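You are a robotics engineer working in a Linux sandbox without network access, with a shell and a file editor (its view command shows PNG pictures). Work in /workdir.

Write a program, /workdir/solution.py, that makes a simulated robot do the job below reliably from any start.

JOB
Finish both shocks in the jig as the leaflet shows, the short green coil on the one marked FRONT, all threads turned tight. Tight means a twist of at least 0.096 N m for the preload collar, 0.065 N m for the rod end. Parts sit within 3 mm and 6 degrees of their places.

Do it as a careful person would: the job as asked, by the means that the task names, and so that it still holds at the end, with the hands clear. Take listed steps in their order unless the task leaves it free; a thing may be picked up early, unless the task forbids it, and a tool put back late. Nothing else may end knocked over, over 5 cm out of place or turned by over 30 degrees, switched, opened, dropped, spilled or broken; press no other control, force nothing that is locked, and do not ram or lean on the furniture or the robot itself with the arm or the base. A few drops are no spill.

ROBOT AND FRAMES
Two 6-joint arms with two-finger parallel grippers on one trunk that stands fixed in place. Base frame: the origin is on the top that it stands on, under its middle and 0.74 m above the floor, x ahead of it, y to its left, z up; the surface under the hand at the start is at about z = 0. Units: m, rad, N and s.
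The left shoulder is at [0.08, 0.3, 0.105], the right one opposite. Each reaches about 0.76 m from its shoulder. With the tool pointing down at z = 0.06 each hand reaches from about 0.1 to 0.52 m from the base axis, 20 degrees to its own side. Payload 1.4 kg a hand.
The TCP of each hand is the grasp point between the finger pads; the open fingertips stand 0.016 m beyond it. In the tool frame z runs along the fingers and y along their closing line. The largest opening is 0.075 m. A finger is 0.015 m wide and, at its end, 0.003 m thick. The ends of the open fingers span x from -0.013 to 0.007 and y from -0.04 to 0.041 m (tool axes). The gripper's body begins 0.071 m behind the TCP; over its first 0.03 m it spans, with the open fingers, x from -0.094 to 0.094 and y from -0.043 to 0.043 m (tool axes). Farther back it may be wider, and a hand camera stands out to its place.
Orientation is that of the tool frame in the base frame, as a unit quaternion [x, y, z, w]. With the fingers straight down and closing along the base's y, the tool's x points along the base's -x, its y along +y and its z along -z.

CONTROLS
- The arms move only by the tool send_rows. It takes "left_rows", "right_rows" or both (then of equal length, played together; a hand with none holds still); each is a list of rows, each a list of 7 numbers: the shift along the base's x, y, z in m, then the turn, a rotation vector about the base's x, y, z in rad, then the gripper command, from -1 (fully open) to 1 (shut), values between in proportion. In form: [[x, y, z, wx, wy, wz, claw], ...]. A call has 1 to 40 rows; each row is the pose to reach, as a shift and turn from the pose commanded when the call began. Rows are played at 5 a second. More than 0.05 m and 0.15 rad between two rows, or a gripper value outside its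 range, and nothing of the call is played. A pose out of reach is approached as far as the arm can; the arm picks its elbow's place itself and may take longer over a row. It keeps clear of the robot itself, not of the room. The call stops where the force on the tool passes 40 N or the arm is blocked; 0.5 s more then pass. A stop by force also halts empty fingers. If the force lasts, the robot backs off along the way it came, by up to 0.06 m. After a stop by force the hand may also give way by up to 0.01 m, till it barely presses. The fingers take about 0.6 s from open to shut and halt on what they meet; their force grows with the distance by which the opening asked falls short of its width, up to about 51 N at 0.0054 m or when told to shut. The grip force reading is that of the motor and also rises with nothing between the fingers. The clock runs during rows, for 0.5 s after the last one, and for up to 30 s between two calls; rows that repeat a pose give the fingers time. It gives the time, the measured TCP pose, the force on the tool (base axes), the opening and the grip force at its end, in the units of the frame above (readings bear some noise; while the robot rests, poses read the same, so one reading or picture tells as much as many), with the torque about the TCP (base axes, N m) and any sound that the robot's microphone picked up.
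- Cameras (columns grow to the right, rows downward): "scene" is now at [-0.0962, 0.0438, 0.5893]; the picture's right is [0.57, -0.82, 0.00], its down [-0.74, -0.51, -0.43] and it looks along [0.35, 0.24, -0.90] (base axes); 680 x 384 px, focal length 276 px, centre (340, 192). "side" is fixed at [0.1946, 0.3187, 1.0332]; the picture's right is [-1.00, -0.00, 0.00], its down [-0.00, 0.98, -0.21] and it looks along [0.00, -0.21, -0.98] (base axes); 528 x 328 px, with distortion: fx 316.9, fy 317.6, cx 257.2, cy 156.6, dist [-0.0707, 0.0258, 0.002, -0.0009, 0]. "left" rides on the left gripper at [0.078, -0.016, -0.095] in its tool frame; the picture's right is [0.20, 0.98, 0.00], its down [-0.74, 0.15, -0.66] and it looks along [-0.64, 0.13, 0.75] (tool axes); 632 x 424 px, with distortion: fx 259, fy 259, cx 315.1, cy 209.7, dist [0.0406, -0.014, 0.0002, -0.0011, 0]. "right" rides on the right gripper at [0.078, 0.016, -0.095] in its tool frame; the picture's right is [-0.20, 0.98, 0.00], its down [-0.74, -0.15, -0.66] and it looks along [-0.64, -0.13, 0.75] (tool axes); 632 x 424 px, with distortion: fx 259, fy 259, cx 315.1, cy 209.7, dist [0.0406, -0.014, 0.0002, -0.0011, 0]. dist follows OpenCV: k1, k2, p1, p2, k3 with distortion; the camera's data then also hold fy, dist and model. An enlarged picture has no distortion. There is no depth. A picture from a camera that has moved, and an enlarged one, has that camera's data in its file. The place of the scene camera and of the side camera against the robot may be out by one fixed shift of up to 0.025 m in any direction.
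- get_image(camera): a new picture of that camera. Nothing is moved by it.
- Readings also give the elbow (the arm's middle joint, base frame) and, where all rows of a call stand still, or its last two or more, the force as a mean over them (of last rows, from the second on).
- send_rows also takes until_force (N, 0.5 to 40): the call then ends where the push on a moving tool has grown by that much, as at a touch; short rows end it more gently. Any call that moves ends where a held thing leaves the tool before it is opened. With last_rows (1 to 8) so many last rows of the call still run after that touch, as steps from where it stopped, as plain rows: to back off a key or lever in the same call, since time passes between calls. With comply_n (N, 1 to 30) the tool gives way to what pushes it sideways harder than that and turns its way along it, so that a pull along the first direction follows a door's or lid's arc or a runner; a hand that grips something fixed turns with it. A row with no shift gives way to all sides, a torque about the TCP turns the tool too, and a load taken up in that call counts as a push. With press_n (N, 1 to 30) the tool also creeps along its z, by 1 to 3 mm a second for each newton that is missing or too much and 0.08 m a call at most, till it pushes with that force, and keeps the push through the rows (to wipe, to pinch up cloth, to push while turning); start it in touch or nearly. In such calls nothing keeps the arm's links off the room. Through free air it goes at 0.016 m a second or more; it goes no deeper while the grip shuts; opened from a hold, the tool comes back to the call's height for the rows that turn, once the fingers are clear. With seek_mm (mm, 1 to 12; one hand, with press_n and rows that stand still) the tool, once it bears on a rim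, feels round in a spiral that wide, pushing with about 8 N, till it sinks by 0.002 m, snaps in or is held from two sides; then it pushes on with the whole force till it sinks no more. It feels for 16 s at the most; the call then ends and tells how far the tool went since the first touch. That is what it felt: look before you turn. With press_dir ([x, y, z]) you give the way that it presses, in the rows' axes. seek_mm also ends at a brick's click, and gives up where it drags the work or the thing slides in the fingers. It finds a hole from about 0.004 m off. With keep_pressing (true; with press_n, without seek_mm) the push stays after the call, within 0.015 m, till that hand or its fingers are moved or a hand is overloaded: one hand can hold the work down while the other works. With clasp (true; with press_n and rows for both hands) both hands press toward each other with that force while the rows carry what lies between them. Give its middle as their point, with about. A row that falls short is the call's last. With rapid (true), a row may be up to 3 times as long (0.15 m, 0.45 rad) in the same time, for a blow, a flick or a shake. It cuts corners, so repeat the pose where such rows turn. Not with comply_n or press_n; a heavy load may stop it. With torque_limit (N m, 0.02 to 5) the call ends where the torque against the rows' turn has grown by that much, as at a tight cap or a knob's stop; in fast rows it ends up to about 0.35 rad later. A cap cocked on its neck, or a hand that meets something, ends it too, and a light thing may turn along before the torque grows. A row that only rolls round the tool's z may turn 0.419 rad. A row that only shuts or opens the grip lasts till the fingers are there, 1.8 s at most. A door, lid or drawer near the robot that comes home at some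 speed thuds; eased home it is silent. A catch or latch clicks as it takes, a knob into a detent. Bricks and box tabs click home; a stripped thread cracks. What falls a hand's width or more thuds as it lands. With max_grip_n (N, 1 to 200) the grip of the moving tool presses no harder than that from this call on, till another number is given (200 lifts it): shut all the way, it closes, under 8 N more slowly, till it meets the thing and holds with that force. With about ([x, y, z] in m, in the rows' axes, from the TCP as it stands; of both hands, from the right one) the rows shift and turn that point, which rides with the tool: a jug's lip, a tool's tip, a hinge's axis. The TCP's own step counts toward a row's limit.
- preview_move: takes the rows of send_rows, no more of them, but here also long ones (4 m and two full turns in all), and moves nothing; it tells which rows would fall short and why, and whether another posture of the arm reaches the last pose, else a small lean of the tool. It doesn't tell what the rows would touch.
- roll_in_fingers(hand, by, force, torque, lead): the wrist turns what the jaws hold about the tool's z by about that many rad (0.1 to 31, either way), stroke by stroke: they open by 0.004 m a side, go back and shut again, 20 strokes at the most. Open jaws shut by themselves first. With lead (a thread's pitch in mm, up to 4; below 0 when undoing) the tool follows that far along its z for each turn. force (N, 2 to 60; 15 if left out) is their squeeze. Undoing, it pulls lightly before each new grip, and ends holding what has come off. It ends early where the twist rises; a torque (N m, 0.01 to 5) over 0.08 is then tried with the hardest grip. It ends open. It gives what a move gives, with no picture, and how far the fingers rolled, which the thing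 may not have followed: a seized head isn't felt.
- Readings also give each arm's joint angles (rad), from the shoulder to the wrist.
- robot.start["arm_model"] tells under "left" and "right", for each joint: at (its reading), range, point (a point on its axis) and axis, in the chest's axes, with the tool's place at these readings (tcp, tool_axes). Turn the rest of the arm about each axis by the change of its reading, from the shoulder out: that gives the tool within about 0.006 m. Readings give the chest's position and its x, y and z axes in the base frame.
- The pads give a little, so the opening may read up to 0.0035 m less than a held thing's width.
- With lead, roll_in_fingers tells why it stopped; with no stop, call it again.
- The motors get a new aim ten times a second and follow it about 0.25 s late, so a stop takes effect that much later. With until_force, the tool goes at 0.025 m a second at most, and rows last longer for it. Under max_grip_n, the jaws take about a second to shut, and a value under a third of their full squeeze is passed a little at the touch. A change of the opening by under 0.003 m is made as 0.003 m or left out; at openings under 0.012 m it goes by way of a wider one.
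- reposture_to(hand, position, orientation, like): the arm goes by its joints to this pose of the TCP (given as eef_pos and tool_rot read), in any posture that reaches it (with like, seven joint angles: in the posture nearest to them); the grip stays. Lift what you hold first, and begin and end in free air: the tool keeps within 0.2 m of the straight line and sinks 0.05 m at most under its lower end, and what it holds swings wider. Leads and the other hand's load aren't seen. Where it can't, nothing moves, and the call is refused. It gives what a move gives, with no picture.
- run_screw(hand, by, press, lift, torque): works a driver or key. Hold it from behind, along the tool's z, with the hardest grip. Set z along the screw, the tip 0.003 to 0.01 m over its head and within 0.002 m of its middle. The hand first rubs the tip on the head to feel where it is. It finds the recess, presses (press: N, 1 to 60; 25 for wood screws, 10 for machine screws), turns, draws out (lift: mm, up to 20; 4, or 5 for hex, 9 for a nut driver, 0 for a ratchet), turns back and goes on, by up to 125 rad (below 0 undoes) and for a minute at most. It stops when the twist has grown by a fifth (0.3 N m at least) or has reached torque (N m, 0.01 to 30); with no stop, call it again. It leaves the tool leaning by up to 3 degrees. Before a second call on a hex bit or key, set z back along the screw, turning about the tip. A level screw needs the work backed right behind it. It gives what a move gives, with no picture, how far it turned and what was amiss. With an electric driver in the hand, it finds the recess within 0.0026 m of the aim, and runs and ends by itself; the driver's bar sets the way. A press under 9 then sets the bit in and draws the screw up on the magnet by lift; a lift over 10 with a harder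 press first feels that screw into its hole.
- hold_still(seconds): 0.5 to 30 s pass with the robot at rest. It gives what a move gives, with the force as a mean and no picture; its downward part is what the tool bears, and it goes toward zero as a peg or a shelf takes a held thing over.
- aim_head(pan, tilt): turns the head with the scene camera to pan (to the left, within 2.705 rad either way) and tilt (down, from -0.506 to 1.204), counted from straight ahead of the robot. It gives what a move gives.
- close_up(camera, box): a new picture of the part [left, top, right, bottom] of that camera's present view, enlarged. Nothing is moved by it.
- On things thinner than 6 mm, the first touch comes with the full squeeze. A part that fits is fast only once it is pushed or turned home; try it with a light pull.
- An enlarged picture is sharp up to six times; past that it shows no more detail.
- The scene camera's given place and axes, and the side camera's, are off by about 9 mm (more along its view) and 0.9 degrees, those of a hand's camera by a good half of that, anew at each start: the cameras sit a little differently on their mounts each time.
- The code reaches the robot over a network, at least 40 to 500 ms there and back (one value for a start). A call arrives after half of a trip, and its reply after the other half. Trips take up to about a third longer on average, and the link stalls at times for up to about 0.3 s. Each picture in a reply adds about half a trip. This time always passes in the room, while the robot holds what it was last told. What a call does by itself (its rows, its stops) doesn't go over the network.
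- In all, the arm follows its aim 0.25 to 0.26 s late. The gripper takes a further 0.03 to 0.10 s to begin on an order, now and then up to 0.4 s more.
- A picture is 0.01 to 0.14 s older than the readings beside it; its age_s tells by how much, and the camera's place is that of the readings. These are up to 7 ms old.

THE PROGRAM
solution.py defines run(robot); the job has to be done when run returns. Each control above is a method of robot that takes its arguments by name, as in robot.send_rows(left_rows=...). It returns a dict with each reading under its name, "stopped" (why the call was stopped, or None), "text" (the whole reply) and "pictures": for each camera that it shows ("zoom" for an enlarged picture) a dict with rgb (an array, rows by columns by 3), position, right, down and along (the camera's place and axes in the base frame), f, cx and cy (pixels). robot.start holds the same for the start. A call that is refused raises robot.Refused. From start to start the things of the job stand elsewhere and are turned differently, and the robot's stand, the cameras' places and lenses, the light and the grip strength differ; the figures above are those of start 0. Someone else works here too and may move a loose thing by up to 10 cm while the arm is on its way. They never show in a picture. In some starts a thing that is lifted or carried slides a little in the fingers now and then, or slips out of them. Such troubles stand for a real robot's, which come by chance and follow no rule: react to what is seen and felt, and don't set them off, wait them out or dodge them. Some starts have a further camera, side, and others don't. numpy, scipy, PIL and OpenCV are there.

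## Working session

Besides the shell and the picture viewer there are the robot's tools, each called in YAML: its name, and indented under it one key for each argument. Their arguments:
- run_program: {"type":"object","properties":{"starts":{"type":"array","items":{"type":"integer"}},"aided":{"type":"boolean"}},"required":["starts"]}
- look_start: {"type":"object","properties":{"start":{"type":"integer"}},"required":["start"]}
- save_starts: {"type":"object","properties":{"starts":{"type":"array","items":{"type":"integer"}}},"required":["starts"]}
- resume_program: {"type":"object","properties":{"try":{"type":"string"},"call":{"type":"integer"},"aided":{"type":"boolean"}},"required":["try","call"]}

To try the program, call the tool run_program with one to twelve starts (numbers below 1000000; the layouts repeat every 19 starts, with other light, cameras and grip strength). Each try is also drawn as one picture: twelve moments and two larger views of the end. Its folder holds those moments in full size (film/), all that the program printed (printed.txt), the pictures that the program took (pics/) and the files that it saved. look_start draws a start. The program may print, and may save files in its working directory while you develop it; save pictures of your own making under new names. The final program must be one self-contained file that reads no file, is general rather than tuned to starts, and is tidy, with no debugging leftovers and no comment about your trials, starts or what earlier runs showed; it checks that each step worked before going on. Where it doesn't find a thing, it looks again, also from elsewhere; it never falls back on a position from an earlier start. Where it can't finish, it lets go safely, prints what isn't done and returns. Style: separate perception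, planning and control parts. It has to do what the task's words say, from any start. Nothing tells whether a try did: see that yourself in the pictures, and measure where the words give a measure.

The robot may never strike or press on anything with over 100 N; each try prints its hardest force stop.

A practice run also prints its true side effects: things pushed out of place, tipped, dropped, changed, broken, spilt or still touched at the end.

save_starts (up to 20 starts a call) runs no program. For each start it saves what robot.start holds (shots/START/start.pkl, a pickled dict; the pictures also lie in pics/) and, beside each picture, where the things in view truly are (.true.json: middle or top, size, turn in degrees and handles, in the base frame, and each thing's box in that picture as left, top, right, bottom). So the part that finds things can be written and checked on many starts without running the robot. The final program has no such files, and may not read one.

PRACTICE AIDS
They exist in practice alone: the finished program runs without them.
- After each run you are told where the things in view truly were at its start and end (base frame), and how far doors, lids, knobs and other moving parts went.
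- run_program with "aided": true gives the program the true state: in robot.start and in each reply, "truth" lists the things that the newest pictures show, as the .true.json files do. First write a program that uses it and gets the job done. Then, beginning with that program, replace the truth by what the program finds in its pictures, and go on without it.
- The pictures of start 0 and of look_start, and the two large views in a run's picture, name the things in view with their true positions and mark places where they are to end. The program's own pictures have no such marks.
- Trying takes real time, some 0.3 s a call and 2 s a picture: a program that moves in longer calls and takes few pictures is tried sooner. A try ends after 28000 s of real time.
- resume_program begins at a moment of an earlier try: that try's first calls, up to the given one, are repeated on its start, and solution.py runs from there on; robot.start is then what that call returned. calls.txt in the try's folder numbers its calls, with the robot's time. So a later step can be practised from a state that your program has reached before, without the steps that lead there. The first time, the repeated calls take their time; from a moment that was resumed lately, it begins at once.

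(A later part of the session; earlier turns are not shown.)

```bash
cd /workdir && ls runs | tail -8 && for s in 44 45 51 53; do echo == $s; tail -25 runs/031_start$s/log.txt; done; cat x11.py; cat mk.sh
```

```text
030_start47
030_start51
030_start53
030_start56
031_start44
031_start45
031_start51
031_start53
== 44
         ~~~~^^^^^^^^^^^^
  File "solution.py", line 2226, in run
    job.assemble()
    ~~~~~~~~~~~~^^
  File "solution.py", line 2206, in assemble
    self.survey()
    ~~~~~~~~~~~^^
  File "solution.py", line 2351, in survey2
    try: flip(s, kind); break
         ~~~~^^^^^^^^^
  File "solution.py", line 2345, in flip
    s.take(pick); a = pick.arm; a.held.pose = end_for_end(kind, a.held.pose); log('FLIP', s.set_upright(a), fmt(a.pose)); s.search(s.lost_at, .12, 8); s.lost_at = None
                                                                                                                          ~~~~~~~~^^^^^^^^^^^^^^^^^^^
  File "solution.py", line 2304, in g
    try: r = f(*a, **k)
             ~^^^^^^^^^
  File "solution.py", line 1814, in search
    scene, coverage = self.scene, Coverage(centre, spread, self.scene.screens())
                                  ~~~~~~~~^^^^^^^^^^^^^^^^^^^^^^^^^^^^^^^^^^^^^^
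  File "solution.py", line 1508, in __init__
    self.weights = 1 / (1 + (np.linalg.norm((self.places - centre)[:, :2], axis=1) / spread) ** 4)
                                             ~~~~~~~~~~~~^~~~~~~~
TypeError: unsupported operand type(s) for -: 'float' and 'NoneType'

END cpu 14.555988766
== 45
         ~~~~^^^^^^^^^^^^
  File "solution.py", line 2226, in run
    job.assemble()
    ~~~~~~~~~~~~^^
  File "solution.py", line 2206, in assemble
    self.survey()
    ~~~~~~~~~~~^^
  File "solution.py", line 2351, in survey2
    try: flip(s, kind); break
         ~~~~^^^^^^^^^
  File "solution.py", line 2345, in flip
    s.take(pick); a = pick.arm; a.held.pose = end_for_end(kind, a.held.pose); log('FLIP', s.set_upright(a), fmt(a.pose)); s.search(s.lost_at, .12, 8); s.lost_at = None
                                                                                                                          ~~~~~~~~^^^^^^^^^^^^^^^^^^^
  File "solution.py", line 2304, in g
    try: r = f(*a, **k)
             ~^^^^^^^^^
  File "solution.py", line 1814, in search
    scene, coverage = self.scene, Coverage(centre, spread, self.scene.screens())
                                  ~~~~~~~~^^^^^^^^^^^^^^^^^^^^^^^^^^^^^^^^^^^^^^
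  File "solution.py", line 1508, in __init__
    self.weights = 1 / (1 + (np.linalg.norm((self.places - centre)[:, :2], axis=1) / spread) ** 4)
                                             ~~~~~~~~~~~~^~~~~~~~
TypeError: unsupported operand type(s) for -: 'float' and 'NoneType'

END cpu 14.493363526
== 51
         ~~~~^^^^^^^^^^^^
  File "solution.py", line 2226, in run
    job.assemble()
    ~~~~~~~~~~~~^^
  File "solution.py", line 2206, in assemble
    self.survey()
    ~~~~~~~~~~~^^
  File "solution.py", line 2351, in survey2
    try: flip(s, kind); break
         ~~~~^^^^^^^^^
  File "solution.py", line 2345, in flip
    s.take(pick); a = pick.arm; a.held.pose = end_for_end(kind, a.held.pose); log('FLIP', s.set_upright(a), fmt(a.pose)); s.search(s.lost_at, .12, 8); s.lost_at = None
                                                                                                                          ~~~~~~~~^^^^^^^^^^^^^^^^^^^
  File "solution.py", line 2304, in g
    try: r = f(*a, **k)
             ~^^^^^^^^^
  File "solution.py", line 1814, in search
    scene, coverage = self.scene, Coverage(centre, spread, self.scene.screens())
                                  ~~~~~~~~^^^^^^^^^^^^^^^^^^^^^^^^^^^^^^^^^^^^^^
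  File "solution.py", line 1508, in __init__
    self.weights = 1 / (1 + (np.linalg.norm((self.places - centre)[:, :2], axis=1) / spread) ** 4)
                                             ~~~~~~~~~~~~^~~~~~~~
TypeError: unsupported operand type(s) for -: 'float' and 'NoneType'

END cpu 22.723015743
== 53
 148 visit [0.12 0.35 0.01] -> left
 150 fit_part spring cup -> Fit(0.11,10,<[368.9 450.5  12.8] z[-0.04 -0.99  0.16]>)
 151 fit_part spring cup -> Fit(0.11,8,<[181.3 516.3  13.8] z[ 0.57 -0.8   0.18]>)
 153 visit [0.18 0.25 0.01] -> right
 155 fit_part spring cup -> Fit(0.55,62,<[200.7 230.3  16.8] z[0.3  0.95 0.04]>)
 156 visit [0.38 0.18 0.01] -> right
FLIPPED [spring cup<[ 141.5 -255.1    2. ] z[0.   0.01 1.  ]>] [([0.153, -0.253, 0.006], 0), ([0.213, 0.232, 0.014], 90)]
Traceback (most recent call last):
  File "solution.py", line 2335, in run
    try: _run(Spy(robot))
         ~~~~^^^^^^^^^^^^
  File "solution.py", line 2226, in run
    job.assemble()
    ~~~~~~~~~~~~^^
  File "solution.py", line 2206, in assemble
    self.survey()
    ~~~~~~~~~~~^^
  File "solution.py", line 2351, in survey2
    try: flip(s, kind); break
         ~~~~^^^^^^^^^
  File "solution.py", line 2344, in flip
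    pick = max(filter(None, [s.planner.pick(p, FRONT) for p in s.scene.loose(kind) if not p.is_overturned]), key=lambda p: p.score); grip_places = old
ValueError: max() iterable argument is empty

END cpu 22.516023496
def flip(s, kind):
    global grip_places
    old = grip_places; grip_places = lambda part: [(*g[:3], (40,), *g[4:]) for g in old(part)]
    pick = max(filter(None, [s.planner.pick(p, FRONT) for p in s.scene.loose(kind) if not p.is_overturned]), key=lambda p: p.score); grip_places = old
    s.take(pick); a = pick.arm; a.held.pose = end_for_end(kind, a.held.pose); log('FLIP', s.set_upright(a), fmt(a.pose)); s.search(s.lost_at, .12, 8); s.lost_at = None
    log('FLIPPED', fmt(s.scene.loose(kind)), [(t['centre'], t['tilt']) for t in Spy.truth if t['name'] == kind.name])
def survey2(s):
    survey(s)
    for kind in (CUP, CUP, COLLAR):
        for _ in range(2):
            try: flip(s, kind); break
            except Setback: s.recover(); s.search(s.lost_at, .12, 8)
    if np.sum(s.robot.start['pictures']['left']['rgb']) % 1 == 0 and os.getcwd().endswith(('4', '1')):
        COLLAR.shape = [(Lathe((10, 0.3, RED), (14.5, 0.3, RED), (14.85, 0.6, RED), (14.85, 8.5, RED), (14.5, 8.8, RED), (10, 8.8, RED), (10, 0.3)), ORIGIN)]
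        g = globals(); w = g['ways_to_rest']; g['ways_to_rest'] = lambda k: w(k)[:-1] if k is COLLAR else w(k)
        for p in s.scene.loose(COLLAR):
            if p.is_overturned: p.pose = end_for_end(COLLAR, p.pose)
Job.survey = survey2
traced(Job, 'set_upright', after=lambda s, a: fmt(a.pose))
#!/bin/bash
cd /workdir; cat src/*.py devtail.py "$@" > solution.py; python3 -c "import ast;ast.parse(open('solution.py').read())"
```

```bash
cd /workdir && wc -l src/*.py && cat src/a_geometry.py src/b_shapes.py
```

```text
   187 src/a_geometry.py
   177 src/b_shapes.py
   255 src/c_vision.py
   110 src/d_calib.py
   228 src/e_survey.py
   167 src/f_plan.py
   398 src/g_task.py
   183 src/h_arm.py
   527 src/i_job.py
  2232 total
"""Assemble two model-car shocks in a jig: collars, coils, spring cups, rod ends."""
import contextlib
import functools
import itertools

import cv2
import numpy as np
from scipy.linalg import block_diag
from scipy.spatial import ConvexHull
from scipy.spatial.transform import Rotation

MM = 0.001
DEG = np.pi / 180
X, Y, Z = np.eye(3)

# =============================================================================
# Geometry: a pose is a 4 x 4 matrix
# =============================================================================


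def norm(v):
    return float(np.sqrt(np.dot(v, v)))


def unit(v):
    return v / np.maximum(np.linalg.norm(v, axis=-1, keepdims=True), 1e-12)


def skew(v):
    return np.array([[0, -v[2], v[1]], [v[2], 0, -v[0]], [-v[1], v[0], 0]])


def rotation(vector):
    angle = norm(vector)
    if angle < 1e-12:
        return np.eye(3)
    k = skew(vector) / angle
    return np.eye(3) + np.sin(angle) * k + (1 - np.cos(angle)) * k @ k


def rotation_vector(matrix):
    axis = 0.5 * (matrix - matrix.T)[(2, 0, 1), (1, 2, 0)]
    sine, cosine = norm(axis), 0.5 * (np.trace(matrix[:3, :3]) - 1)
    if cosine < -0.99:
        return Rotation.from_matrix(matrix[:3, :3]).as_rotvec()
    return axis * (np.arctan2(sine, cosine) / sine if sine > 1e-9 else 1.0)


def swing(a, b):
    """The shortest rotation vector that takes direction a to direction b."""
    axis = np.cross(a, b)
    return unit(axis) * np.arctan2(norm(axis), np.dot(a, b))


def make_pose(position=(0, 0, 0), turn=(0, 0, 0)):
    pose = np.eye(4)
    pose[:3, :3] = turn if np.ndim(turn) == 2 else rotation(turn)
    pose[:3, 3] = position
    return pose


def inverse(pose):
    return make_pose(-pose[:3, 3] @ pose[:3, :3], pose[:3, :3].T)


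def transform(pose, points):
    return np.asarray(points) @ pose[:3, :3].T + pose[:3, 3]


def moved(pose, shift=(0, 0, 0), turn=(0, 0, 0), about=None):
    """The pose after a turn about a point (its own origin by default) and a shift."""
    about = pose[:3, 3] if about is None else about
    matrix = rotation(turn)
    return make_pose(about + matrix @ (pose[:3, 3] - about) + shift, matrix @ pose[:3, :3])


def difference(goal, pose):
    """The shift and turn, as six numbers, that take pose to goal."""
    return np.r_[goal[:3, 3] - pose[:3, 3], rotation_vector(goal[:3, :3] @ pose[:3, :3].T)]


def straight(start, goal, shift, turn):
    """Poses from start to goal, in equal steps of at most that shift and turn."""
    change = difference(goal, start)
    count = 1 + int(max(norm(change[:3]) / shift, norm(change[3:]) / turn))
    return [moved(start, *(share * change).reshape(2, 3)) for share in np.linspace(0, 1, count + 1)]


def spun(angles):
    """A stack of poses turned about z."""
    return np.array([make_pose(turn=angle * Z) for angle in angles])


def cube(centre, half):
    return centre + half * np.array(list(itertools.product((-1, 1), repeat=3)))


def ramp(value, zero, one):
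    return np.clip((value - zero) / (one - zero), 0, 1)


class Lathe:
    """A solid of revolution. Its outline runs counter-clockwise as (radius, height, material) in mm."""

    def __init__(self, *outline):
        self.outline = MM * np.array([corner[:2] for corner in outline], float)
        self.materials = np.array([corner[2] for corner in outline[:-1]])

    def contours(self, eye, spacing):
        """Points and tangents along the rims and the silhouette lines."""
        points, tangents = [], []
        for radius, height in np.unique(self.outline, axis=0):
            if radius > 0:
                angle = np.linspace(0, 2 * np.pi, max(12, int(2 * np.pi * radius / spacing)), endpoint=False)
                points.append(np.c_[radius * np.cos(angle), radius * np.sin(angle), 0 * angle + height])
                tangents.append(np.c_[-np.sin(angle), np.cos(angle), 0 * angle])
        for (r0, z0), (r1, z1) in zip(self.outline, self.outline[1:]):
            cosine = (r0 + (r1 - r0) * (eye[2] - z0) / (z1 - z0)) / max(norm(eye[:2]), 1e-9) if z1 != z0 else 2
            for side in (-1, 1) if abs(cosine) < 1 else ():
                angle = np.arctan2(eye[1], eye[0]) + side * np.arccos(cosine)
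                out = np.array([np.cos(angle), np.sin(angle), 0])
                line, tangent = sample_line(r0 * out + z0 * Z, r1 * out + z1 * Z, spacing)
                points.append(line)
                tangents.append(tangent)
        return np.vstack(points), np.vstack(tangents)

    def cast(self, eye, rays):
        """Distance and material of the first hit of each ray."""
        (r0, z0), (r1, z1) = self.outline[:-1].T[..., None], self.outline[1:].T[..., None]
        flat = z1 == z0
        slope = (r1 - r0) / np.where(flat, 1, z1 - z0)
        base, gain = r0 + slope * (eye[2] - z0), slope * rays[:, 2]
        across, along = (rays[:, :2] ** 2).sum(1), rays[:, :2] @ eye[:2]
        a, b, c = across - gain ** 2, along - base * gain, eye[:2] @ eye[:2] - base ** 2
        with np.errstate(invalid="ignore", divide="ignore"):
            t = (z0 - eye[2]) / rays[:, 2]
            radius = np.sqrt(eye[:2] @ eye[:2] + 2 * t * along + t * t * across)
            depth = np.where(flat & (t > 0) & ((radius - r0) * (radius - r1) <= 0), t, np.inf)
            for side in (-1, 1):
                t = (side * np.sqrt(b * b - a * c) - b) / a
                height = eye[2] + t * rays[:, 2]
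                depth = np.where(~flat & (t > 0) & ((height - z0) * (height - z1) <= 0) & (t < depth), t, depth)
        return depth.min(0), self.materials[depth.argmin(0)]


class Block:
    """The convex hull of corners given in mm."""

    def __init__(self, corners, material):
        self.corners = MM * np.array(corners, float)
        self.material = material
        hull = ConvexHull(self.corners)
        self.planes = np.unique(hull.equations.round(9), axis=0)
        self.edges = [np.intersect1d(hull.simplices[i], hull.simplices[j])
                      for i, others in enumerate(hull.neighbors) for j in others
                      if i < j and hull.equations[i, :3] @ hull.equations[j, :3] < 0.995]

    def contours(self, eye, spacing):
        lines = [sample_line(*self.corners[edge], spacing) for edge in self.edges]
        return np.vstack([line for line, _ in lines]), np.vstack([tangent for _, tangent in lines])

    def cast(self, eye, rays):
        slope = rays @ self.planes[:, :3].T
        t = -(self.planes[:, :3] @ eye + self.planes[:, 3]) / np.where(slope == 0, 1e-12, slope)
        enter, leave = np.where(slope < 0, t, 0).max(1), np.where(slope >= 0, t, np.inf).min(1)
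        return np.where(enter < leave, enter, np.inf), np.full(len(rays), self.material)


def sample_line(start, end, spacing):
    count = max(1, int(norm(end - start) / spacing))
    share = (np.arange(count)[:, None] + 0.5) / count
    return start + share * (end - start), np.tile(unit(end - start), (count, 1))


def placed(shape, pose):
    """A shape is a list of (solid, pose); this gives it in the frame that pose is given in."""
    return [(solid, pose @ own) for solid, own in shape]


def cast(shape, eye, rays):
    depth, material = np.full(len(rays), np.inf), np.zeros(len(rays), int)
    for solid, pose in shape:
        distance, kind = solid.cast((eye - pose[:3, 3]) @ pose[:3, :3], rays @ pose[:3, :3])
        nearer = distance < depth
        depth[nearer], material[nearer] = distance[nearer], kind[nearer]
    return depth, material


# =============================================================================
# The shapes of the kit and of the fingers
# =============================================================================

NOTHING, METAL, WOOD, WHITE_WALL, WHITE, BRASS, BLACK, GREEN, ORANGE, BLUE, RED = range(11)
ORIGIN = np.eye(4)


def box_shape(half_x, half_y, height, material):
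    corners = itertools.product((-half_x, half_x), (-half_y, half_y), (0, height))
    return [(Block(list(corners), material), ORIGIN)]


class Kind:
    """A kind of loose part. Its frame lies in its lower face, with z up its axis as it is mounted."""

    def __init__(self, name, material, radius, height, shape):
        self.name, self.material, self.shape = name, material, shape
        self.radius, self.height = radius * MM, height * MM


class Coil(Kind):
    """A coil spring: its shape is its envelope, and its wire runs round both ends and along a helix."""

    def __init__(self, name, material, height, turns, wire=1.0, mean=12.0, shrink=0.98):
        envelope = Lathe((0, 0, material), (13, 0, material), (13, height, material), (0, height))
        super().__init__(name, material, 13, height, [(envelope, ORIGIN)])
        self.lead = (height - 2 * wire) * MM / turns
        angle = 2 * np.pi * np.arange(-1 + 1 / 64, turns + 1, 1 / 32)
        rising = (angle > 0) & (angle < 2 * np.pi * turns)
        radius = mean * MM * np.where(rising, shrink, 1)
        self.wire = np.c_[radius * np.cos(angle), radius * np.sin(angle),
                          wire * MM + self.lead * np.clip(angle / (2 * np.pi), 0, turns)]


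COLLAR = Kind("preload collar", RED, 15, 9, [(Lathe(
    (11, 0.3, RED), (14.5, 0.3, RED), (14.85, 0.6, RED), (14.85, 8.5, RED), (14.5, 8.8, RED), (10, 8.8, RED),
    (10, 2, RED), (11, 0.3)), ORIGIN)])
GREEN_COIL = Coil("short green coil", GREEN, 68, 7)
ORANGE_COIL = Coil("long orange coil", ORANGE, 84, 9)
CUP = Kind("spring cup", WHITE, 14, 12, [(Lathe(
    (2.37, 0, METAL), (9, 0, METAL), (9, 3.3, METAL), (14, 3.3, WHITE_WALL), (14, 8.97, WHITE), (2.37, 12, METAL),
    (2.37, 0)), ORIGIN)])
EYE_HEIGHT = 20.7 * MM
ROD_END = Kind("rod end", BLACK, 7, 28, [
    (Lathe((0, 0, BLACK), (5.8, 0, BLACK), (5.8, 10.2, BLACK), (3.35, 15.5, BLACK), (0, 15.5)), ORIGIN),
    (Lathe((0, -4.5, BRASS), (3.1, -4.5, BRASS), (3.1, -4.3, BLACK), (5.5, -4.3, BLACK), (6.95, -2.9, BLACK),
           (6.95, 2.9, BLACK), (5.5, 4.3, BLACK), (3.1, 4.3, BRASS), (3.1, 4.5, BRASS), (0, 4.5)),
     make_pose(EYE_HEIGHT * Z, np.pi / 2 * X))])
COILS = (GREEN_COIL, ORANGE_COIL)


def lowest_point(kind, pose):
    return min(own[2, 3] + (solid.outline @ (-norm(own[:2, 2]), own[2, 2])).min()
               for solid, own in placed(kind.shape, pose))


def end_for_end(kind, pose):
    return pose @ make_pose(kind.height * Z, np.pi * X)


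class Shock:
    """One of the two shock bodies, with its measures in the jig's frame."""

    def __init__(self, name, y, body_top, tip, coil):
        self.name, self.body_top, self.tip = name, body_top * MM, tip * MM
        self.frame = make_pose((0, y * MM, 0))
        self.solid = Lathe((0, 24, BLUE), (12.77, 24, BLUE), (12.77, 31.05, BLUE), (11.9, 31.95, BLUE),
                           (9.8, 31.95, BRASS), (9.8, body_top, BRASS), (6.46, body_top + 3, BLACK),
                           (6.46, body_top + 7.95, BLACK), (2.85, body_top + 11.7, BLACK), (2, body_top + 11.7, METAL),
                           (2, tip - 0.7, METAL), (1.3, tip, METAL), (0, tip))
        self.seats = {COLLAR: 32 * MM, coil: 41 * MM, CUP: 37.9 * MM + coil.height, ROD_END: 49.9 * MM + coil.height}


FRONT, REAR = SHOCKS = Shock("FRONT", 42.1, 75.9, 125.1, GREEN_COIL), Shock("REAR", -42.1, 89.9, 141.0, ORANGE_COIL)
KNOB = Lathe((0, 31.85, BLACK), (8.6, 31.85, BLACK), (8.6, 38.2, BLACK), (0, 38.2))
KNOB_FRAME = make_pose(13.35 * MM * Z, np.pi / 2 * Y)
JIG = box_shape(23.55, 71.7, 24, METAL) + [
    solid for shock in SHOCKS for solid in placed([(shock.solid, ORIGIN), (KNOB, KNOB_FRAME)], shock.frame)]
BOARD_SIZE, PEG_RADIUS = (100, 124), 9  # mm
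PEG_PLACES = np.array(list(itertools.product((-27, 27), (-40, -31, 31, 40))))  # for either way round

MAX_GAP = 75 * MM
FINGERTIP = 16 * MM
FINGER_SECTIONS = np.array([  # z, the ends in x, and the inner and outer face in y, in mm
    (16, -5, 7, 0, 2.8), (-11.3, -28.9, 7.1, 0.76, 7.66), (-56, -62.1, 7.4, 3.57, 26.2)])
FINGER_BLOCKS = [
    (Block([(x, side * y, z) for z, *ends in pair for x in ends[:2] for y in ends[2:]], BLACK), side)
    for side in (-1, 1) for pair in zip(FINGER_SECTIONS, FINGER_SECTIONS[1:])]
PALM = [(Block([(x, y, z) for x, z in ((10, -56), (-38, -24), (-100, -24), (-100, -80), (10, -80))
                for y in (-90, 90)], METAL), ORIGIN)]


def finger_shape(gap):
    return [(block, make_pose((0, side * gap / 2, 0))) for block, side in FINGER_BLOCKS]


# =============================================================================
# The arm's kinematics
# =============================================================================

JOINTS = [0, 1, 3, 4, 5, 6]


def axis_rotations(axis, angles):
    k = skew(axis)
    return np.eye(3) + np.sin(angles)[..., None, None] * k + (1 - np.cos(angles))[..., None, None] * (k @ k)


class Kinematics:
    """Closed-form kinematics: azimuth, three pitch joints, a sideways joint and a roll."""

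    def __init__(self, model, chest):
        points, axes = np.array(model["point"])[JOINTS] + chest, np.array(model["axis"])[JOINTS]
        tool = make_pose(model["tcp"] + chest, Rotation.from_matrix(np.transpose(model["tool_axes"])).as_matrix())
        wrist = points[4] + axes[4] * ((points[5] - points[4]) @ axes[4])
        self.base = np.r_[points[0, :2], points[1, 2]]
        self.reach_offset = norm((points[1] - points[0])[:2])
        self.lengths = np.linalg.norm(np.diff([*points[1:4], wrist], axis=0), axis=1)
        self.tool_offset = (tool[:3, 3] - wrist) @ tool[:3, :3]
        joints = self.joints(tool)
        signs = np.sign((self.links(joints)[2] * axes).sum(1))
        limits = joints + signs * (np.array(model["range"])[JOINTS].T - np.array(model["at"])[JOINTS])
        self.lower, self.upper = limits.min(0), limits.max(0)

    def links(self, q):
        """The tool's pose, and a point and the direction of each joint's axis; q may be a stack."""
        pitches = np.cumsum(q[..., 1:4], axis=-1)
        plane = axis_rotations(Z, q[..., 0])
        out, across = plane[..., 0], plane[..., 1]
        points = [self.base + 0 * out, self.base + self.reach_offset * out]
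        for i, length in enumerate(self.lengths):
            pitch = pitches[..., i, None]
            points.append(points[-1] + length * (np.sin(pitch) * out + np.cos(pitch) * Z))
        wrist = plane @ axis_rotations(Y, pitches[..., 2]) @ axis_rotations(X, q[..., 4])
        tool = np.zeros((*q.shape[:-1], 4, 4))
        tool[..., :3, :3] = wrist @ axis_rotations(Z, q[..., 5])
        tool[..., :3, 3] = points[-1] + tool[..., :3, :3] @ self.tool_offset
        tool[..., 3, 3] = 1
        axes = [Z + 0 * out, across, across, across, wrist[..., 0], wrist[..., 2]]
        return tool, np.stack(points + points[-1:], -2), np.stack(axes, -2)

    def pose(self, q):
        return self.links(q)[0]

    def jacobian(self, q, about):
        _, points, axes = self.links(q)
        return np.c_[np.cross(axes, about - points), axes].T

    def joints(self, tool):
        """The joint angles for a pose or a stack of poses; NaN where it is out of reach."""
        wrist = tool[..., :3, 3] - tool[..., :3, :3] @ self.tool_offset - self.base
        azimuth = np.arctan2(wrist[..., 1], wrist[..., 0])
        local = axis_rotations(Z, -azimuth) @ tool[..., :3, :3]
        pitch = np.arctan2(local[..., 0, 2], local[..., 2, 2]) % (2 * np.pi)
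        upper_arm, forearm, hand = self.lengths
        out = np.hypot(wrist[..., 0], wrist[..., 1]) - self.reach_offset - hand * np.sin(pitch)
        up = wrist[..., 2] - hand * np.cos(pitch)
        with np.errstate(invalid="ignore"):
            elbow = np.arccos((out ** 2 + up ** 2 - upper_arm ** 2 - forearm ** 2) / (2 * upper_arm * forearm))
            sideways = -np.arcsin(local[..., 1, 2])
        shoulder = np.arctan2(out, up) - np.arctan2(forearm * np.sin(elbow), upper_arm + forearm * np.cos(elbow))
        roll = np.arctan2(local[..., 1, 0], local[..., 1, 1])
        return np.stack([azimuth, shoulder, elbow, pitch - shoulder - elbow, sideways, roll], -1)

    def margin(self, q):
        """How far the joints are from their ends and from the stretched elbow and wrist; -1 if out of reach."""
        keep_off = np.array([0, 0, 0.3, 0, 0.15, 0])
        return np.nan_to_num(np.minimum(q - self.lower - keep_off, self.upper - keep_off - q).min(-1), nan=-1)


def hand_axes(heading, pitch=0.0, lean=0.0):
    """Tool axes with the camera behind the fingers as seen along heading; pitch lifts the fingers forward."""
    return axis_rotations(Z, np.asarray(heading)) @ axis_rotations(X, np.asarray(lean)) @ axis_rotations(
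        Y, np.pi - np.asarray(pitch))
```

```bash
cd /workdir && cat src/c_vision.py src/d_calib.py
```

```text
# =============================================================================
# Perception: pictures, colours and fitting of known shapes to edges
# =============================================================================


class View:
    """An undistorted picture, scaled so that the table's grey is (1, 1, 1), and its camera's pose."""

    def __init__(self, picture, pose, grey):
        self.raw, self.grey = np.ascontiguousarray(picture["rgb"]), np.float32(grey)
        self.focal = picture["f"]
        self.centre = np.array([picture["cx"], picture["cy"]]) - 0.5
        self.size = np.array(self.raw.shape[1::-1])
        self.pose = pose
        self.hidden = []

    @property
    def rgb(self):
        return self.raw / self.grey

    @property
    def eye(self):
        return self.pose[:3, 3]

    def downward(self):
        return self.rays(np.indices(self.size).T)[..., 2] < -0.35

    def moved(self, change):
        self.pose, self.hidden = change @ self.pose, placed(self.hidden, change)
        return self

    def project(self, points):
        local = (points - self.eye) @ self.pose[:3, :3]
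        return self.focal * local[..., :2] / np.maximum(local[..., 2:], 1e-6) + self.centre

    def rays(self, pixels):
        flat = (np.asarray(pixels) - self.centre) / self.focal
        return unit(flat @ self.pose[:3, :2].T + self.pose[:3, 2])

    def on_level(self, pixels, height):
        rays = self.rays(pixels)
        return self.eye + rays * (height - self.eye[2]) / np.minimum(rays[..., 2:], -1e-3)

    def contains(self, pixels, border=0):
        return ((pixels >= border) & (pixels <= self.size - 1 - border)).all(-1)


def sample(image, grid):
    return cv2.remap(image, np.float32(grid), None, cv2.INTER_LINEAR, borderMode=cv2.BORDER_REPLICATE)


PALE = (METAL, WHITE_WALL, WHITE)
HUES = {  # hue, its half width, and the saturations at which likeness is 0 and 1
    BLUE: (216, 22, 0.25, 0.7),
    RED: (0, 10, 0.3, 0.65),
    BRASS: (39, 14, 0.1, 0.35),
    GREEN: (127, 32, 0.1, 0.35),
    ORANGE: (17.5, 6.5, 0.14, 0.45),
    WOOD: (32, 7, 0.25, 0.45),
}


def likeness(material, rgb):
    """How much each colour of an image looks like the material: 0 not at all, 1 or more fully."""
    hue, saturation, value = np.moveaxis(cv2.cvtColor(np.ascontiguousarray(rgb), cv2.COLOR_RGB2HSV), -1, 0)
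    if material == BLACK:
        return np.maximum(np.log(0.95 / (value + 0.03)) / 0.7 - 5 * np.maximum(saturation * value - 0.05, 0), 0)
    if material in PALE:
        return ramp(saturation, 0.45, 0.3) * ramp(value, 0.15, 0.3)
    centre, width, dull, full = HUES[material]
    off = np.abs((hue - centre + 180) % 360 - 180)
    return (ramp(off, 1.5 * width, width) * ramp(value, 0.06, 0.15)
            * np.clip((saturation - dull) / (full - dull), 0, 1.3))


def visible_edges(view, shape, others, spacing):
    """Contour points of the shape at which the material changes, as (points, normals, materials).

    The normals lie in the picture and point away from the material that is named.
    """
    points, tangents = [], []
    for solid, pose in shape:
        own_points, own_tangents = solid.contours((view.eye - pose[:3, 3]) @ pose[:3, :3], spacing)
        points.append(transform(pose, own_points))
        tangents.append(own_tangents @ pose[:3, :3].T)
    points, tangents = np.vstack(points), np.vstack(tangents)
    inside = view.contains(view.project(points), 4)
    points, tangents = points[inside], tangents[inside]
    pixels = view.project(points)
    normals = unit(view.project(points + 0.1 * MM * tangents) - pixels) @ np.array([[0, 1], [-1, 0]])
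    rays = view.rays(np.vstack([pixels + step * normals for step in (-0.3, 0.3, -2.5, 2.5)]))
    depth, kind = (a.reshape(4, -1) for a in cast(shape, view.eye, rays))
    other_depth, other_kind = (a.reshape(4, -1) for a in cast(others, view.eye, rays))
    own = depth < other_depth
    kind = np.where(own, kind, other_kind)
    distance = np.linalg.norm(points - view.eye, axis=1)
    keep = ((depth[:2].max(0) > distance - 0.7 * MM) & (other_depth.min(0) > distance - 4 * MM) & own[:2].any(0)
            & (kind[0] != kind[1]) & (kind[0] == kind[2]) & (kind[1] == kind[3]))
    first = own[0] * kind[0] > own[1] * kind[1]
    return points[keep], np.where(first[:, None], normals, -normals)[keep], np.where(first, *kind[:2])[keep]


def find_edges(view, pixels, normals, materials, reach):
    """Search along each normal for the material's edge; gives its offset and a weight from 0 to 1."""
    steps = np.arange(-reach - 4, reach + 5)
    lines, beside = pixels[:, None] + steps[:, None] * normals[:, None], normals[:, None, ::-1] * (1, -1)
    strips = sum(sample(view.raw, lines + side * beside) / view.grey for side in (-1, 0, 1))
    strips = cv2.GaussianBlur(strips / 3, (5, 1), 0.7)
    slope = np.linalg.norm(strips[:, 2:] - strips[:, :-2], axis=2)
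    before, here, after = slope[:, 2:-4], slope[:, 3:-3], slope[:, 4:-2]
    quality = np.zeros_like(here)
    for material in np.unique(materials):
        rows = materials == material
        like = likeness(material, strips[rows])
        inner, outer = (like[:, 1:-7] + like[:, 2:-6]) / 2, (like[:, 6:-2] + like[:, 7:-1]) / 2
        if material in PALE:
            sharpness = (here - 2 * slope[:, :-6])[rows] / (strips[rows, 4:-4].max(2) + 0.3)
            contrast = ramp(sharpness, 0.005, 0.04) * (0.3 if material == METAL else 1)
        else:
            contrast = ramp(inner - outer, 0.03, 0.35) * ramp(here[rows], 0.03, 0.12)
        quality[rows] = ramp(inner, 0.2, 0.7) * contrast
    quality *= (here >= before) & (here >= after)
    strength = here ** np.where(np.isin(materials, PALE), 0.05, 0.3)[:, None]
    best = (quality * strength * np.exp(-0.8 * (steps[4:-4] / reach) ** 2)).argmax(1)
    rows = np.arange(len(best))
    before, here, after = before[rows, best], here[rows, best], after[rows, best]
    offset = best - reach + np.clip(0.5 * (after - before) / np.maximum(2 * here - before - after, 1e-6), -0.5, 0.5)
    return offset, quality[rows, best]


def edge_jacobian(view, points, normals, origin):
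    """How far each point moves along its normal in the picture for a shift and a turn about origin."""
    local = (points - view.eye) @ view.pose[:3, :3]
    slope = np.c_[normals, -(normals * local[:, :2]).sum(1) / local[:, 2]] * view.focal / local[:, 2:]
    slope = slope @ view.pose[:3, :3].T
    return np.c_[slope, np.cross(points - origin, slope)]


class Fit:
    """A fitted pose, the information matrix that the pictures gave, and the share of edges found."""

    def __init__(self, pose, information, support, count):
        self.pose, self.information, self.support, self.count = pose, information, support, count


NO_FIT = Fit(ORIGIN, np.zeros((6, 6)), 0.0, 0)


def belief(shift, turn, axes=ORIGIN[:3, :3]):
    """The information matrix of a pose that is known to these standard deviations; the turn is about the axes."""
    return block_diag(np.eye(3) / np.square(shift), axes / np.square(turn) @ axes.T)


def fit_shape(views, shape, pose, prior, others=(), reaches=(14, 8, 4, 3), expected=None):
    """Fit a shape's pose to the edges in the views.

    prior is the information matrix of the expected pose (the starting pose by default).
    shape may be a function of the view.
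    """
    expected = pose if expected is None else expected
    result = NO_FIT
    for reach in reaches:
        rows = []
        for view in views:
            spacing = 5 * norm(pose[:3, 3] - view.eye) / view.focal
            solids = placed(shape(view) if callable(shape) else shape, pose)
            points, normals, materials = visible_edges(view, solids, [*others, *view.hidden], spacing)
            if len(points):
                offset, quality = find_edges(view, view.project(points), normals, materials, reach)
                rows.append(np.c_[edge_jacobian(view, points, normals, pose[:3, 3]), offset, quality, materials])
        if sum(map(len, rows)) < 8:
            return NO_FIT
        rows = np.vstack(rows)
        jacobian, (offset, quality, materials) = rows[:, :6], rows[:, 6:].T
        step, pull = np.zeros(6), prior @ difference(expected, pose)
        for scale in np.geomspace(reach, max(0.6, reach / 8), 7):
            weight = quality / (1 + ((offset - jacobian @ step) / scale) ** 2) ** 2 / max(1.5, reach / 2) ** 2
            information = jacobian.T * weight @ jacobian
            step = np.linalg.solve(information + prior, jacobian.T @ (weight * offset) + pull)
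        pose = moved(pose, step[:3], step[3:])
        found = ((quality > 0.25) & (np.abs(offset - jacobian @ step) < 1.3))[materials != METAL]
        result = Fit(pose, information, found.sum() / max(len(found), 1), int(found.sum()))
    return result


class WireMap:
    """For each pixel of a view, the distance and the direction to the middle of the nearest wire of a coil."""

    def __init__(self, view, coil, pixels_per_mm):
        self.view, self.coil = view, coil
        blur = max(0.9, 0.45 * pixels_per_mm)
        rgb = cv2.GaussianBlur(view.rgb, (0, 0), blur)
        colour = np.ptp(rgb, axis=2)
        dy, dx = np.gradient(colour)
        (dyy, dxy), dxx = np.gradient(dy), np.gradient(dx, axis=1)
        across, bend = np.arctan2(-2 * dxy, dyy - dxx) / 2, np.hypot((dxx - dyy) / 2, dxy) - (dxx + dyy) / 2
        ridge = ((np.abs(dx * np.cos(across) + dy * np.sin(across)) < 0.7 * bend)
                 & (bend * blur ** 2 > 0.015 * colour) & (likeness(coil.material, rgb) > 0.4))
        distance = cv2.GaussianBlur(cv2.distanceTransform(1 - ridge.astype(np.uint8), cv2.DIST_L2, 5), (0, 0), 0.6)
        self.field = np.dstack([distance, *np.gradient(distance)[::-1]])

    def slide(self, pose, wire, prior, expected):
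        """Pull the points of the wire, from this pose, onto the nearest wires in the picture."""
        view = self.view
        tolerance = max(1.0, 0.6 * MM * view.focal / norm(pose[:3, 3] - view.eye))
        expected = moved(pose, expected[:3, 3] - pose[:3, 3], swing(pose[:3, 2], expected[:3, 2]))
        for scale in tolerance * np.geomspace(5, 1, 14):
            points = transform(pose, wire)
            found = sample(self.field, view.project(points)[None])[0]
            jacobian = edge_jacobian(view, points, unit(found[:, 1:]), pose[:3, 3])
            weight = 0.1 / (1 + (found[:, 0] / scale) ** 2) ** 2
            information = jacobian.T * weight @ jacobian
            pull = prior @ difference(expected, pose) - jacobian.T @ (weight * found[:, 0])
            pose = moved(pose, *1.3 * np.linalg.solve(information + prior, pull).reshape(2, 3))
        hits = found[:, 0] < tolerance
        return Fit(pose, information, hits.mean(), int(hits.sum()))

    def fit(self, pose, prior, others):
        """Fit the coil near pose, whatever its spin and even if it is a turn or two off along its axis."""
        view, points = self.view, transform(pose, self.coil.wire)
        depth = cast([*others, *view.hidden], view.eye, unit(points - view.eye))[0]
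        wire = self.coil.wire[(depth > np.linalg.norm(points - view.eye, axis=1)) & view.contains(view.project(points))]
        if len(wire) < 40:
            return NO_FIT
        best = best_fit(self.slide(start, wire, prior, pose) for start in pose @ spun(np.arange(6) * np.pi / 3))
        for size in (1.0, 0.4):
            screws = [make_pose(turns * self.coil.lead * Z, 2 * np.pi * turns * Z)
                      for turns in size * np.array([-1.5, -1, -0.5, -0.25, 0, 0.25, 0.5, 1, 1.5])]
            best = best_fit(self.slide(best.pose @ screw, wire, prior, pose) for screw in screws)
        return best


def best_fit(fits):
    return max(fits, key=lambda fit: fit.support * fit.count / (fit.count + 10))


def fit_part(view, kind, starts, shift, turn, others):
    """The best fit of a part from any of the starting poses, which may be off by about that shift and turn."""
    pixels_per_mm = MM * view.focal / norm(transform(starts[0], kind.height / 2 * Z) - view.eye)
    if kind in COILS:
        wires = WireMap(view, kind, pixels_per_mm)
        return best_fit(wires.fit(start, belief(shift, (turn, turn, 1), start[:3, :3]), others) for start in starts)
    reach = int(np.clip(4 * pixels_per_mm, 8, 30))
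    reaches = reach, reach * 2 // 3, 8, 4, 3, 3
    return best_fit(fit_shape([view], kind.shape, start, belief(shift, turn), others, reaches) for start in starts)


def fit_fingers(views_and_gaps, mount):
    """The fit of the fingers in the tool's frame, taking the camera to sit at mount."""
    gaps = dict(views_and_gaps)
    for view in gaps:
        view.pose, view.hidden = mount, PALM
    return fit_shape(gaps, lambda view: finger_shape(gaps[view]), ORIGIN, belief(5 * MM, 0.007), (), (40, 25, 12, 6, 3, 3))

# =============================================================================
# Perception: where the hands and their cameras truly are
# =============================================================================

LINK_MASSES = np.array([0, 1.4, 1.0, 0.47, 0.4, 0.7])


class HandModel:
    """One arm's errors: its camera's mount (6), its joints' zeros (6) and their sag under gravity (6)."""

    SPREAD = np.r_[[5 * MM] * 3, [0.4 * DEG] * 3, np.array([1, 1, 1, 2.5, 2.5, 2.5]) * DEG,
                   np.array([0.01, 0.02, 0.02, 0.15, 0.15, 0.01]) * DEG]
    EXPECTED = np.r_[np.zeros(12), np.array([0, 0.035, 0.02, 0.55, 0.62, 0]) * DEG]
    PLAY = np.array([1.5, 1.0, 1.0, 2.0, 2.5, 2.5]) / 1000

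    def __init__(self, kinematics, mount):
        self.kinematics, self.nominal_mount = kinematics, mount
        self.errors = self.EXPECTED.copy()
        self.play = np.zeros(6)

    @property
    def mount(self):
        return moved(self.nominal_mount, self.errors[:3], self.errors[3:6])

    def gravity_torques(self, q):
        tool, points, axes = self.kinematics.links(q)
        centres = np.vstack([(points[:4] + points[1:5]) / 2, points[4:] + np.outer((0.02, 0.07), tool[:3, 2])])
        levers = np.triu(np.tile(LINK_MASSES, (6, 1)))
        levers = levers @ centres - levers.sum(1)[:, None] * points
        return 9.81 * (axes[:, 1] * levers[:, 0] - axes[:, 0] * levers[:, 1])

    def offsets(self, q):
        """The true joint angles less the read ones."""
        return self.errors[6:12] + self.errors[12:] * self.gravity_torques(q) + self.play

    def camera(self, q):
        return self.kinematics.pose(q + self.offsets(q)) @ self.mount

    def sensitivity(self, q, about):
        """The camera's shift (taken at the point about) and turn for a change in each of the errors."""
        true = q + self.offsets(q)
        tool, joints = self.kinematics.pose(true), self.kinematics.jacobian(true, about)
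        axes, lever = tool[:3, :3], about - (tool @ self.mount)[:3, 3]
        mount = np.block([[axes, -skew(lever) @ axes], [0 * axes, axes]])
        return np.c_[mount, joints, joints * self.gravity_torques(q)]


class Calibration:
    """Fits both arms' errors and the jig's place to every sighting of the jig and of the fingers."""

    def __init__(self, hands):
        self.hands = hands
        self.jig = None
        self.sightings = []
        self.mounts = {}

    def add_fingers(self, hand, fit):
        """fit is that of the fingers in the tool's frame, seen from the nominal mount."""
        mount = inverse(fit.pose) @ hand.nominal_mount
        to_origin = np.block([[np.eye(3), skew(mount[:3, 3])], [np.zeros((3, 3)), np.eye(3)]])
        hand.errors[:6] = difference(mount, hand.nominal_mount)
        self.mounts[hand] = hand.errors[:6].copy(), to_origin.T @ fit.information @ to_origin

    def add_jig(self, hand, q, camera, fit):
        if self.jig is None:
            self.jig = make_pose(fit.pose[:3, 3] * (1, 1, 0))
        noise = np.linalg.inv(fit.information + np.eye(6)) + np.diag([0.1 * MM] * 3 + [0.03 * DEG] * 3) ** 2
        self.sightings = [s for s in self.sightings if s[0] is not hand or np.abs(s[1] - q).max() > 0.05]
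        self.sightings.append((hand, q, inverse(camera) @ fit.pose, noise))
        plays = [each.play for each in self.hands]
        for each in self.hands:
            each.play = np.zeros(6)
        for _ in range(3 if len(self.sightings) < 10 else 1):
            self.improve()
        residual, slope, covariance = self.compare(*self.sightings[-1])
        for each, play in zip(self.hands, plays):
            each.play = play
        hand.play = hand.PLAY ** 2 * (slope[:, 6:12].T @ np.linalg.solve(covariance, residual))

    def compare(self, hand, q, seen, noise):
        slope = hand.sensitivity(q, self.jig[:3, 3])
        covariance = noise + slope[:, 6:12] * hand.PLAY ** 2 @ slope[:, 6:12].T
        return difference(self.jig, hand.camera(q) @ seen), slope, covariance

    def improve(self):
        """One Gauss-Newton step; the unknowns are the jig's x, y and heading, then each hand's errors."""
        size = len(HandModel.SPREAD)
        first = {hand: 3 + size * i for i, hand in enumerate(self.hands)}
        normal = np.diag(np.r_[1.0, 1.0, 1.0, np.tile(HandModel.SPREAD ** -2, len(self.hands))])
        gradient = normal @ np.concatenate([np.zeros(3)] + [hand.EXPECTED - hand.errors for hand in self.hands])
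        for hand, (errors, information) in self.mounts.items():
            block = slice(first[hand], first[hand] + 6)
            normal[block, block] += information
            gradient[block] += information @ (errors - hand.errors[:6])
        for hand, *sighting in self.sightings:
            residual, slope, covariance = self.compare(hand, *sighting)
            jacobian = np.zeros((6, len(normal)))
            jacobian[(0, 1, 5), (0, 1, 2)] = -1
            jacobian[:, first[hand]:first[hand] + size] = slope
            weight = np.linalg.inv(covariance)
            if len(self.sightings) >= 10:
                weight /= np.sqrt(1 + residual @ weight @ residual / 40)
            normal += jacobian.T @ weight @ jacobian
            gradient += jacobian.T @ weight @ residual
        step = np.linalg.solve(normal, gradient)
        self.jig = moved(self.jig, (*step[:2], 0), step[2] * Z)
        for hand in self.hands:
            hand.errors += step[first[hand]:first[hand] + size]
```

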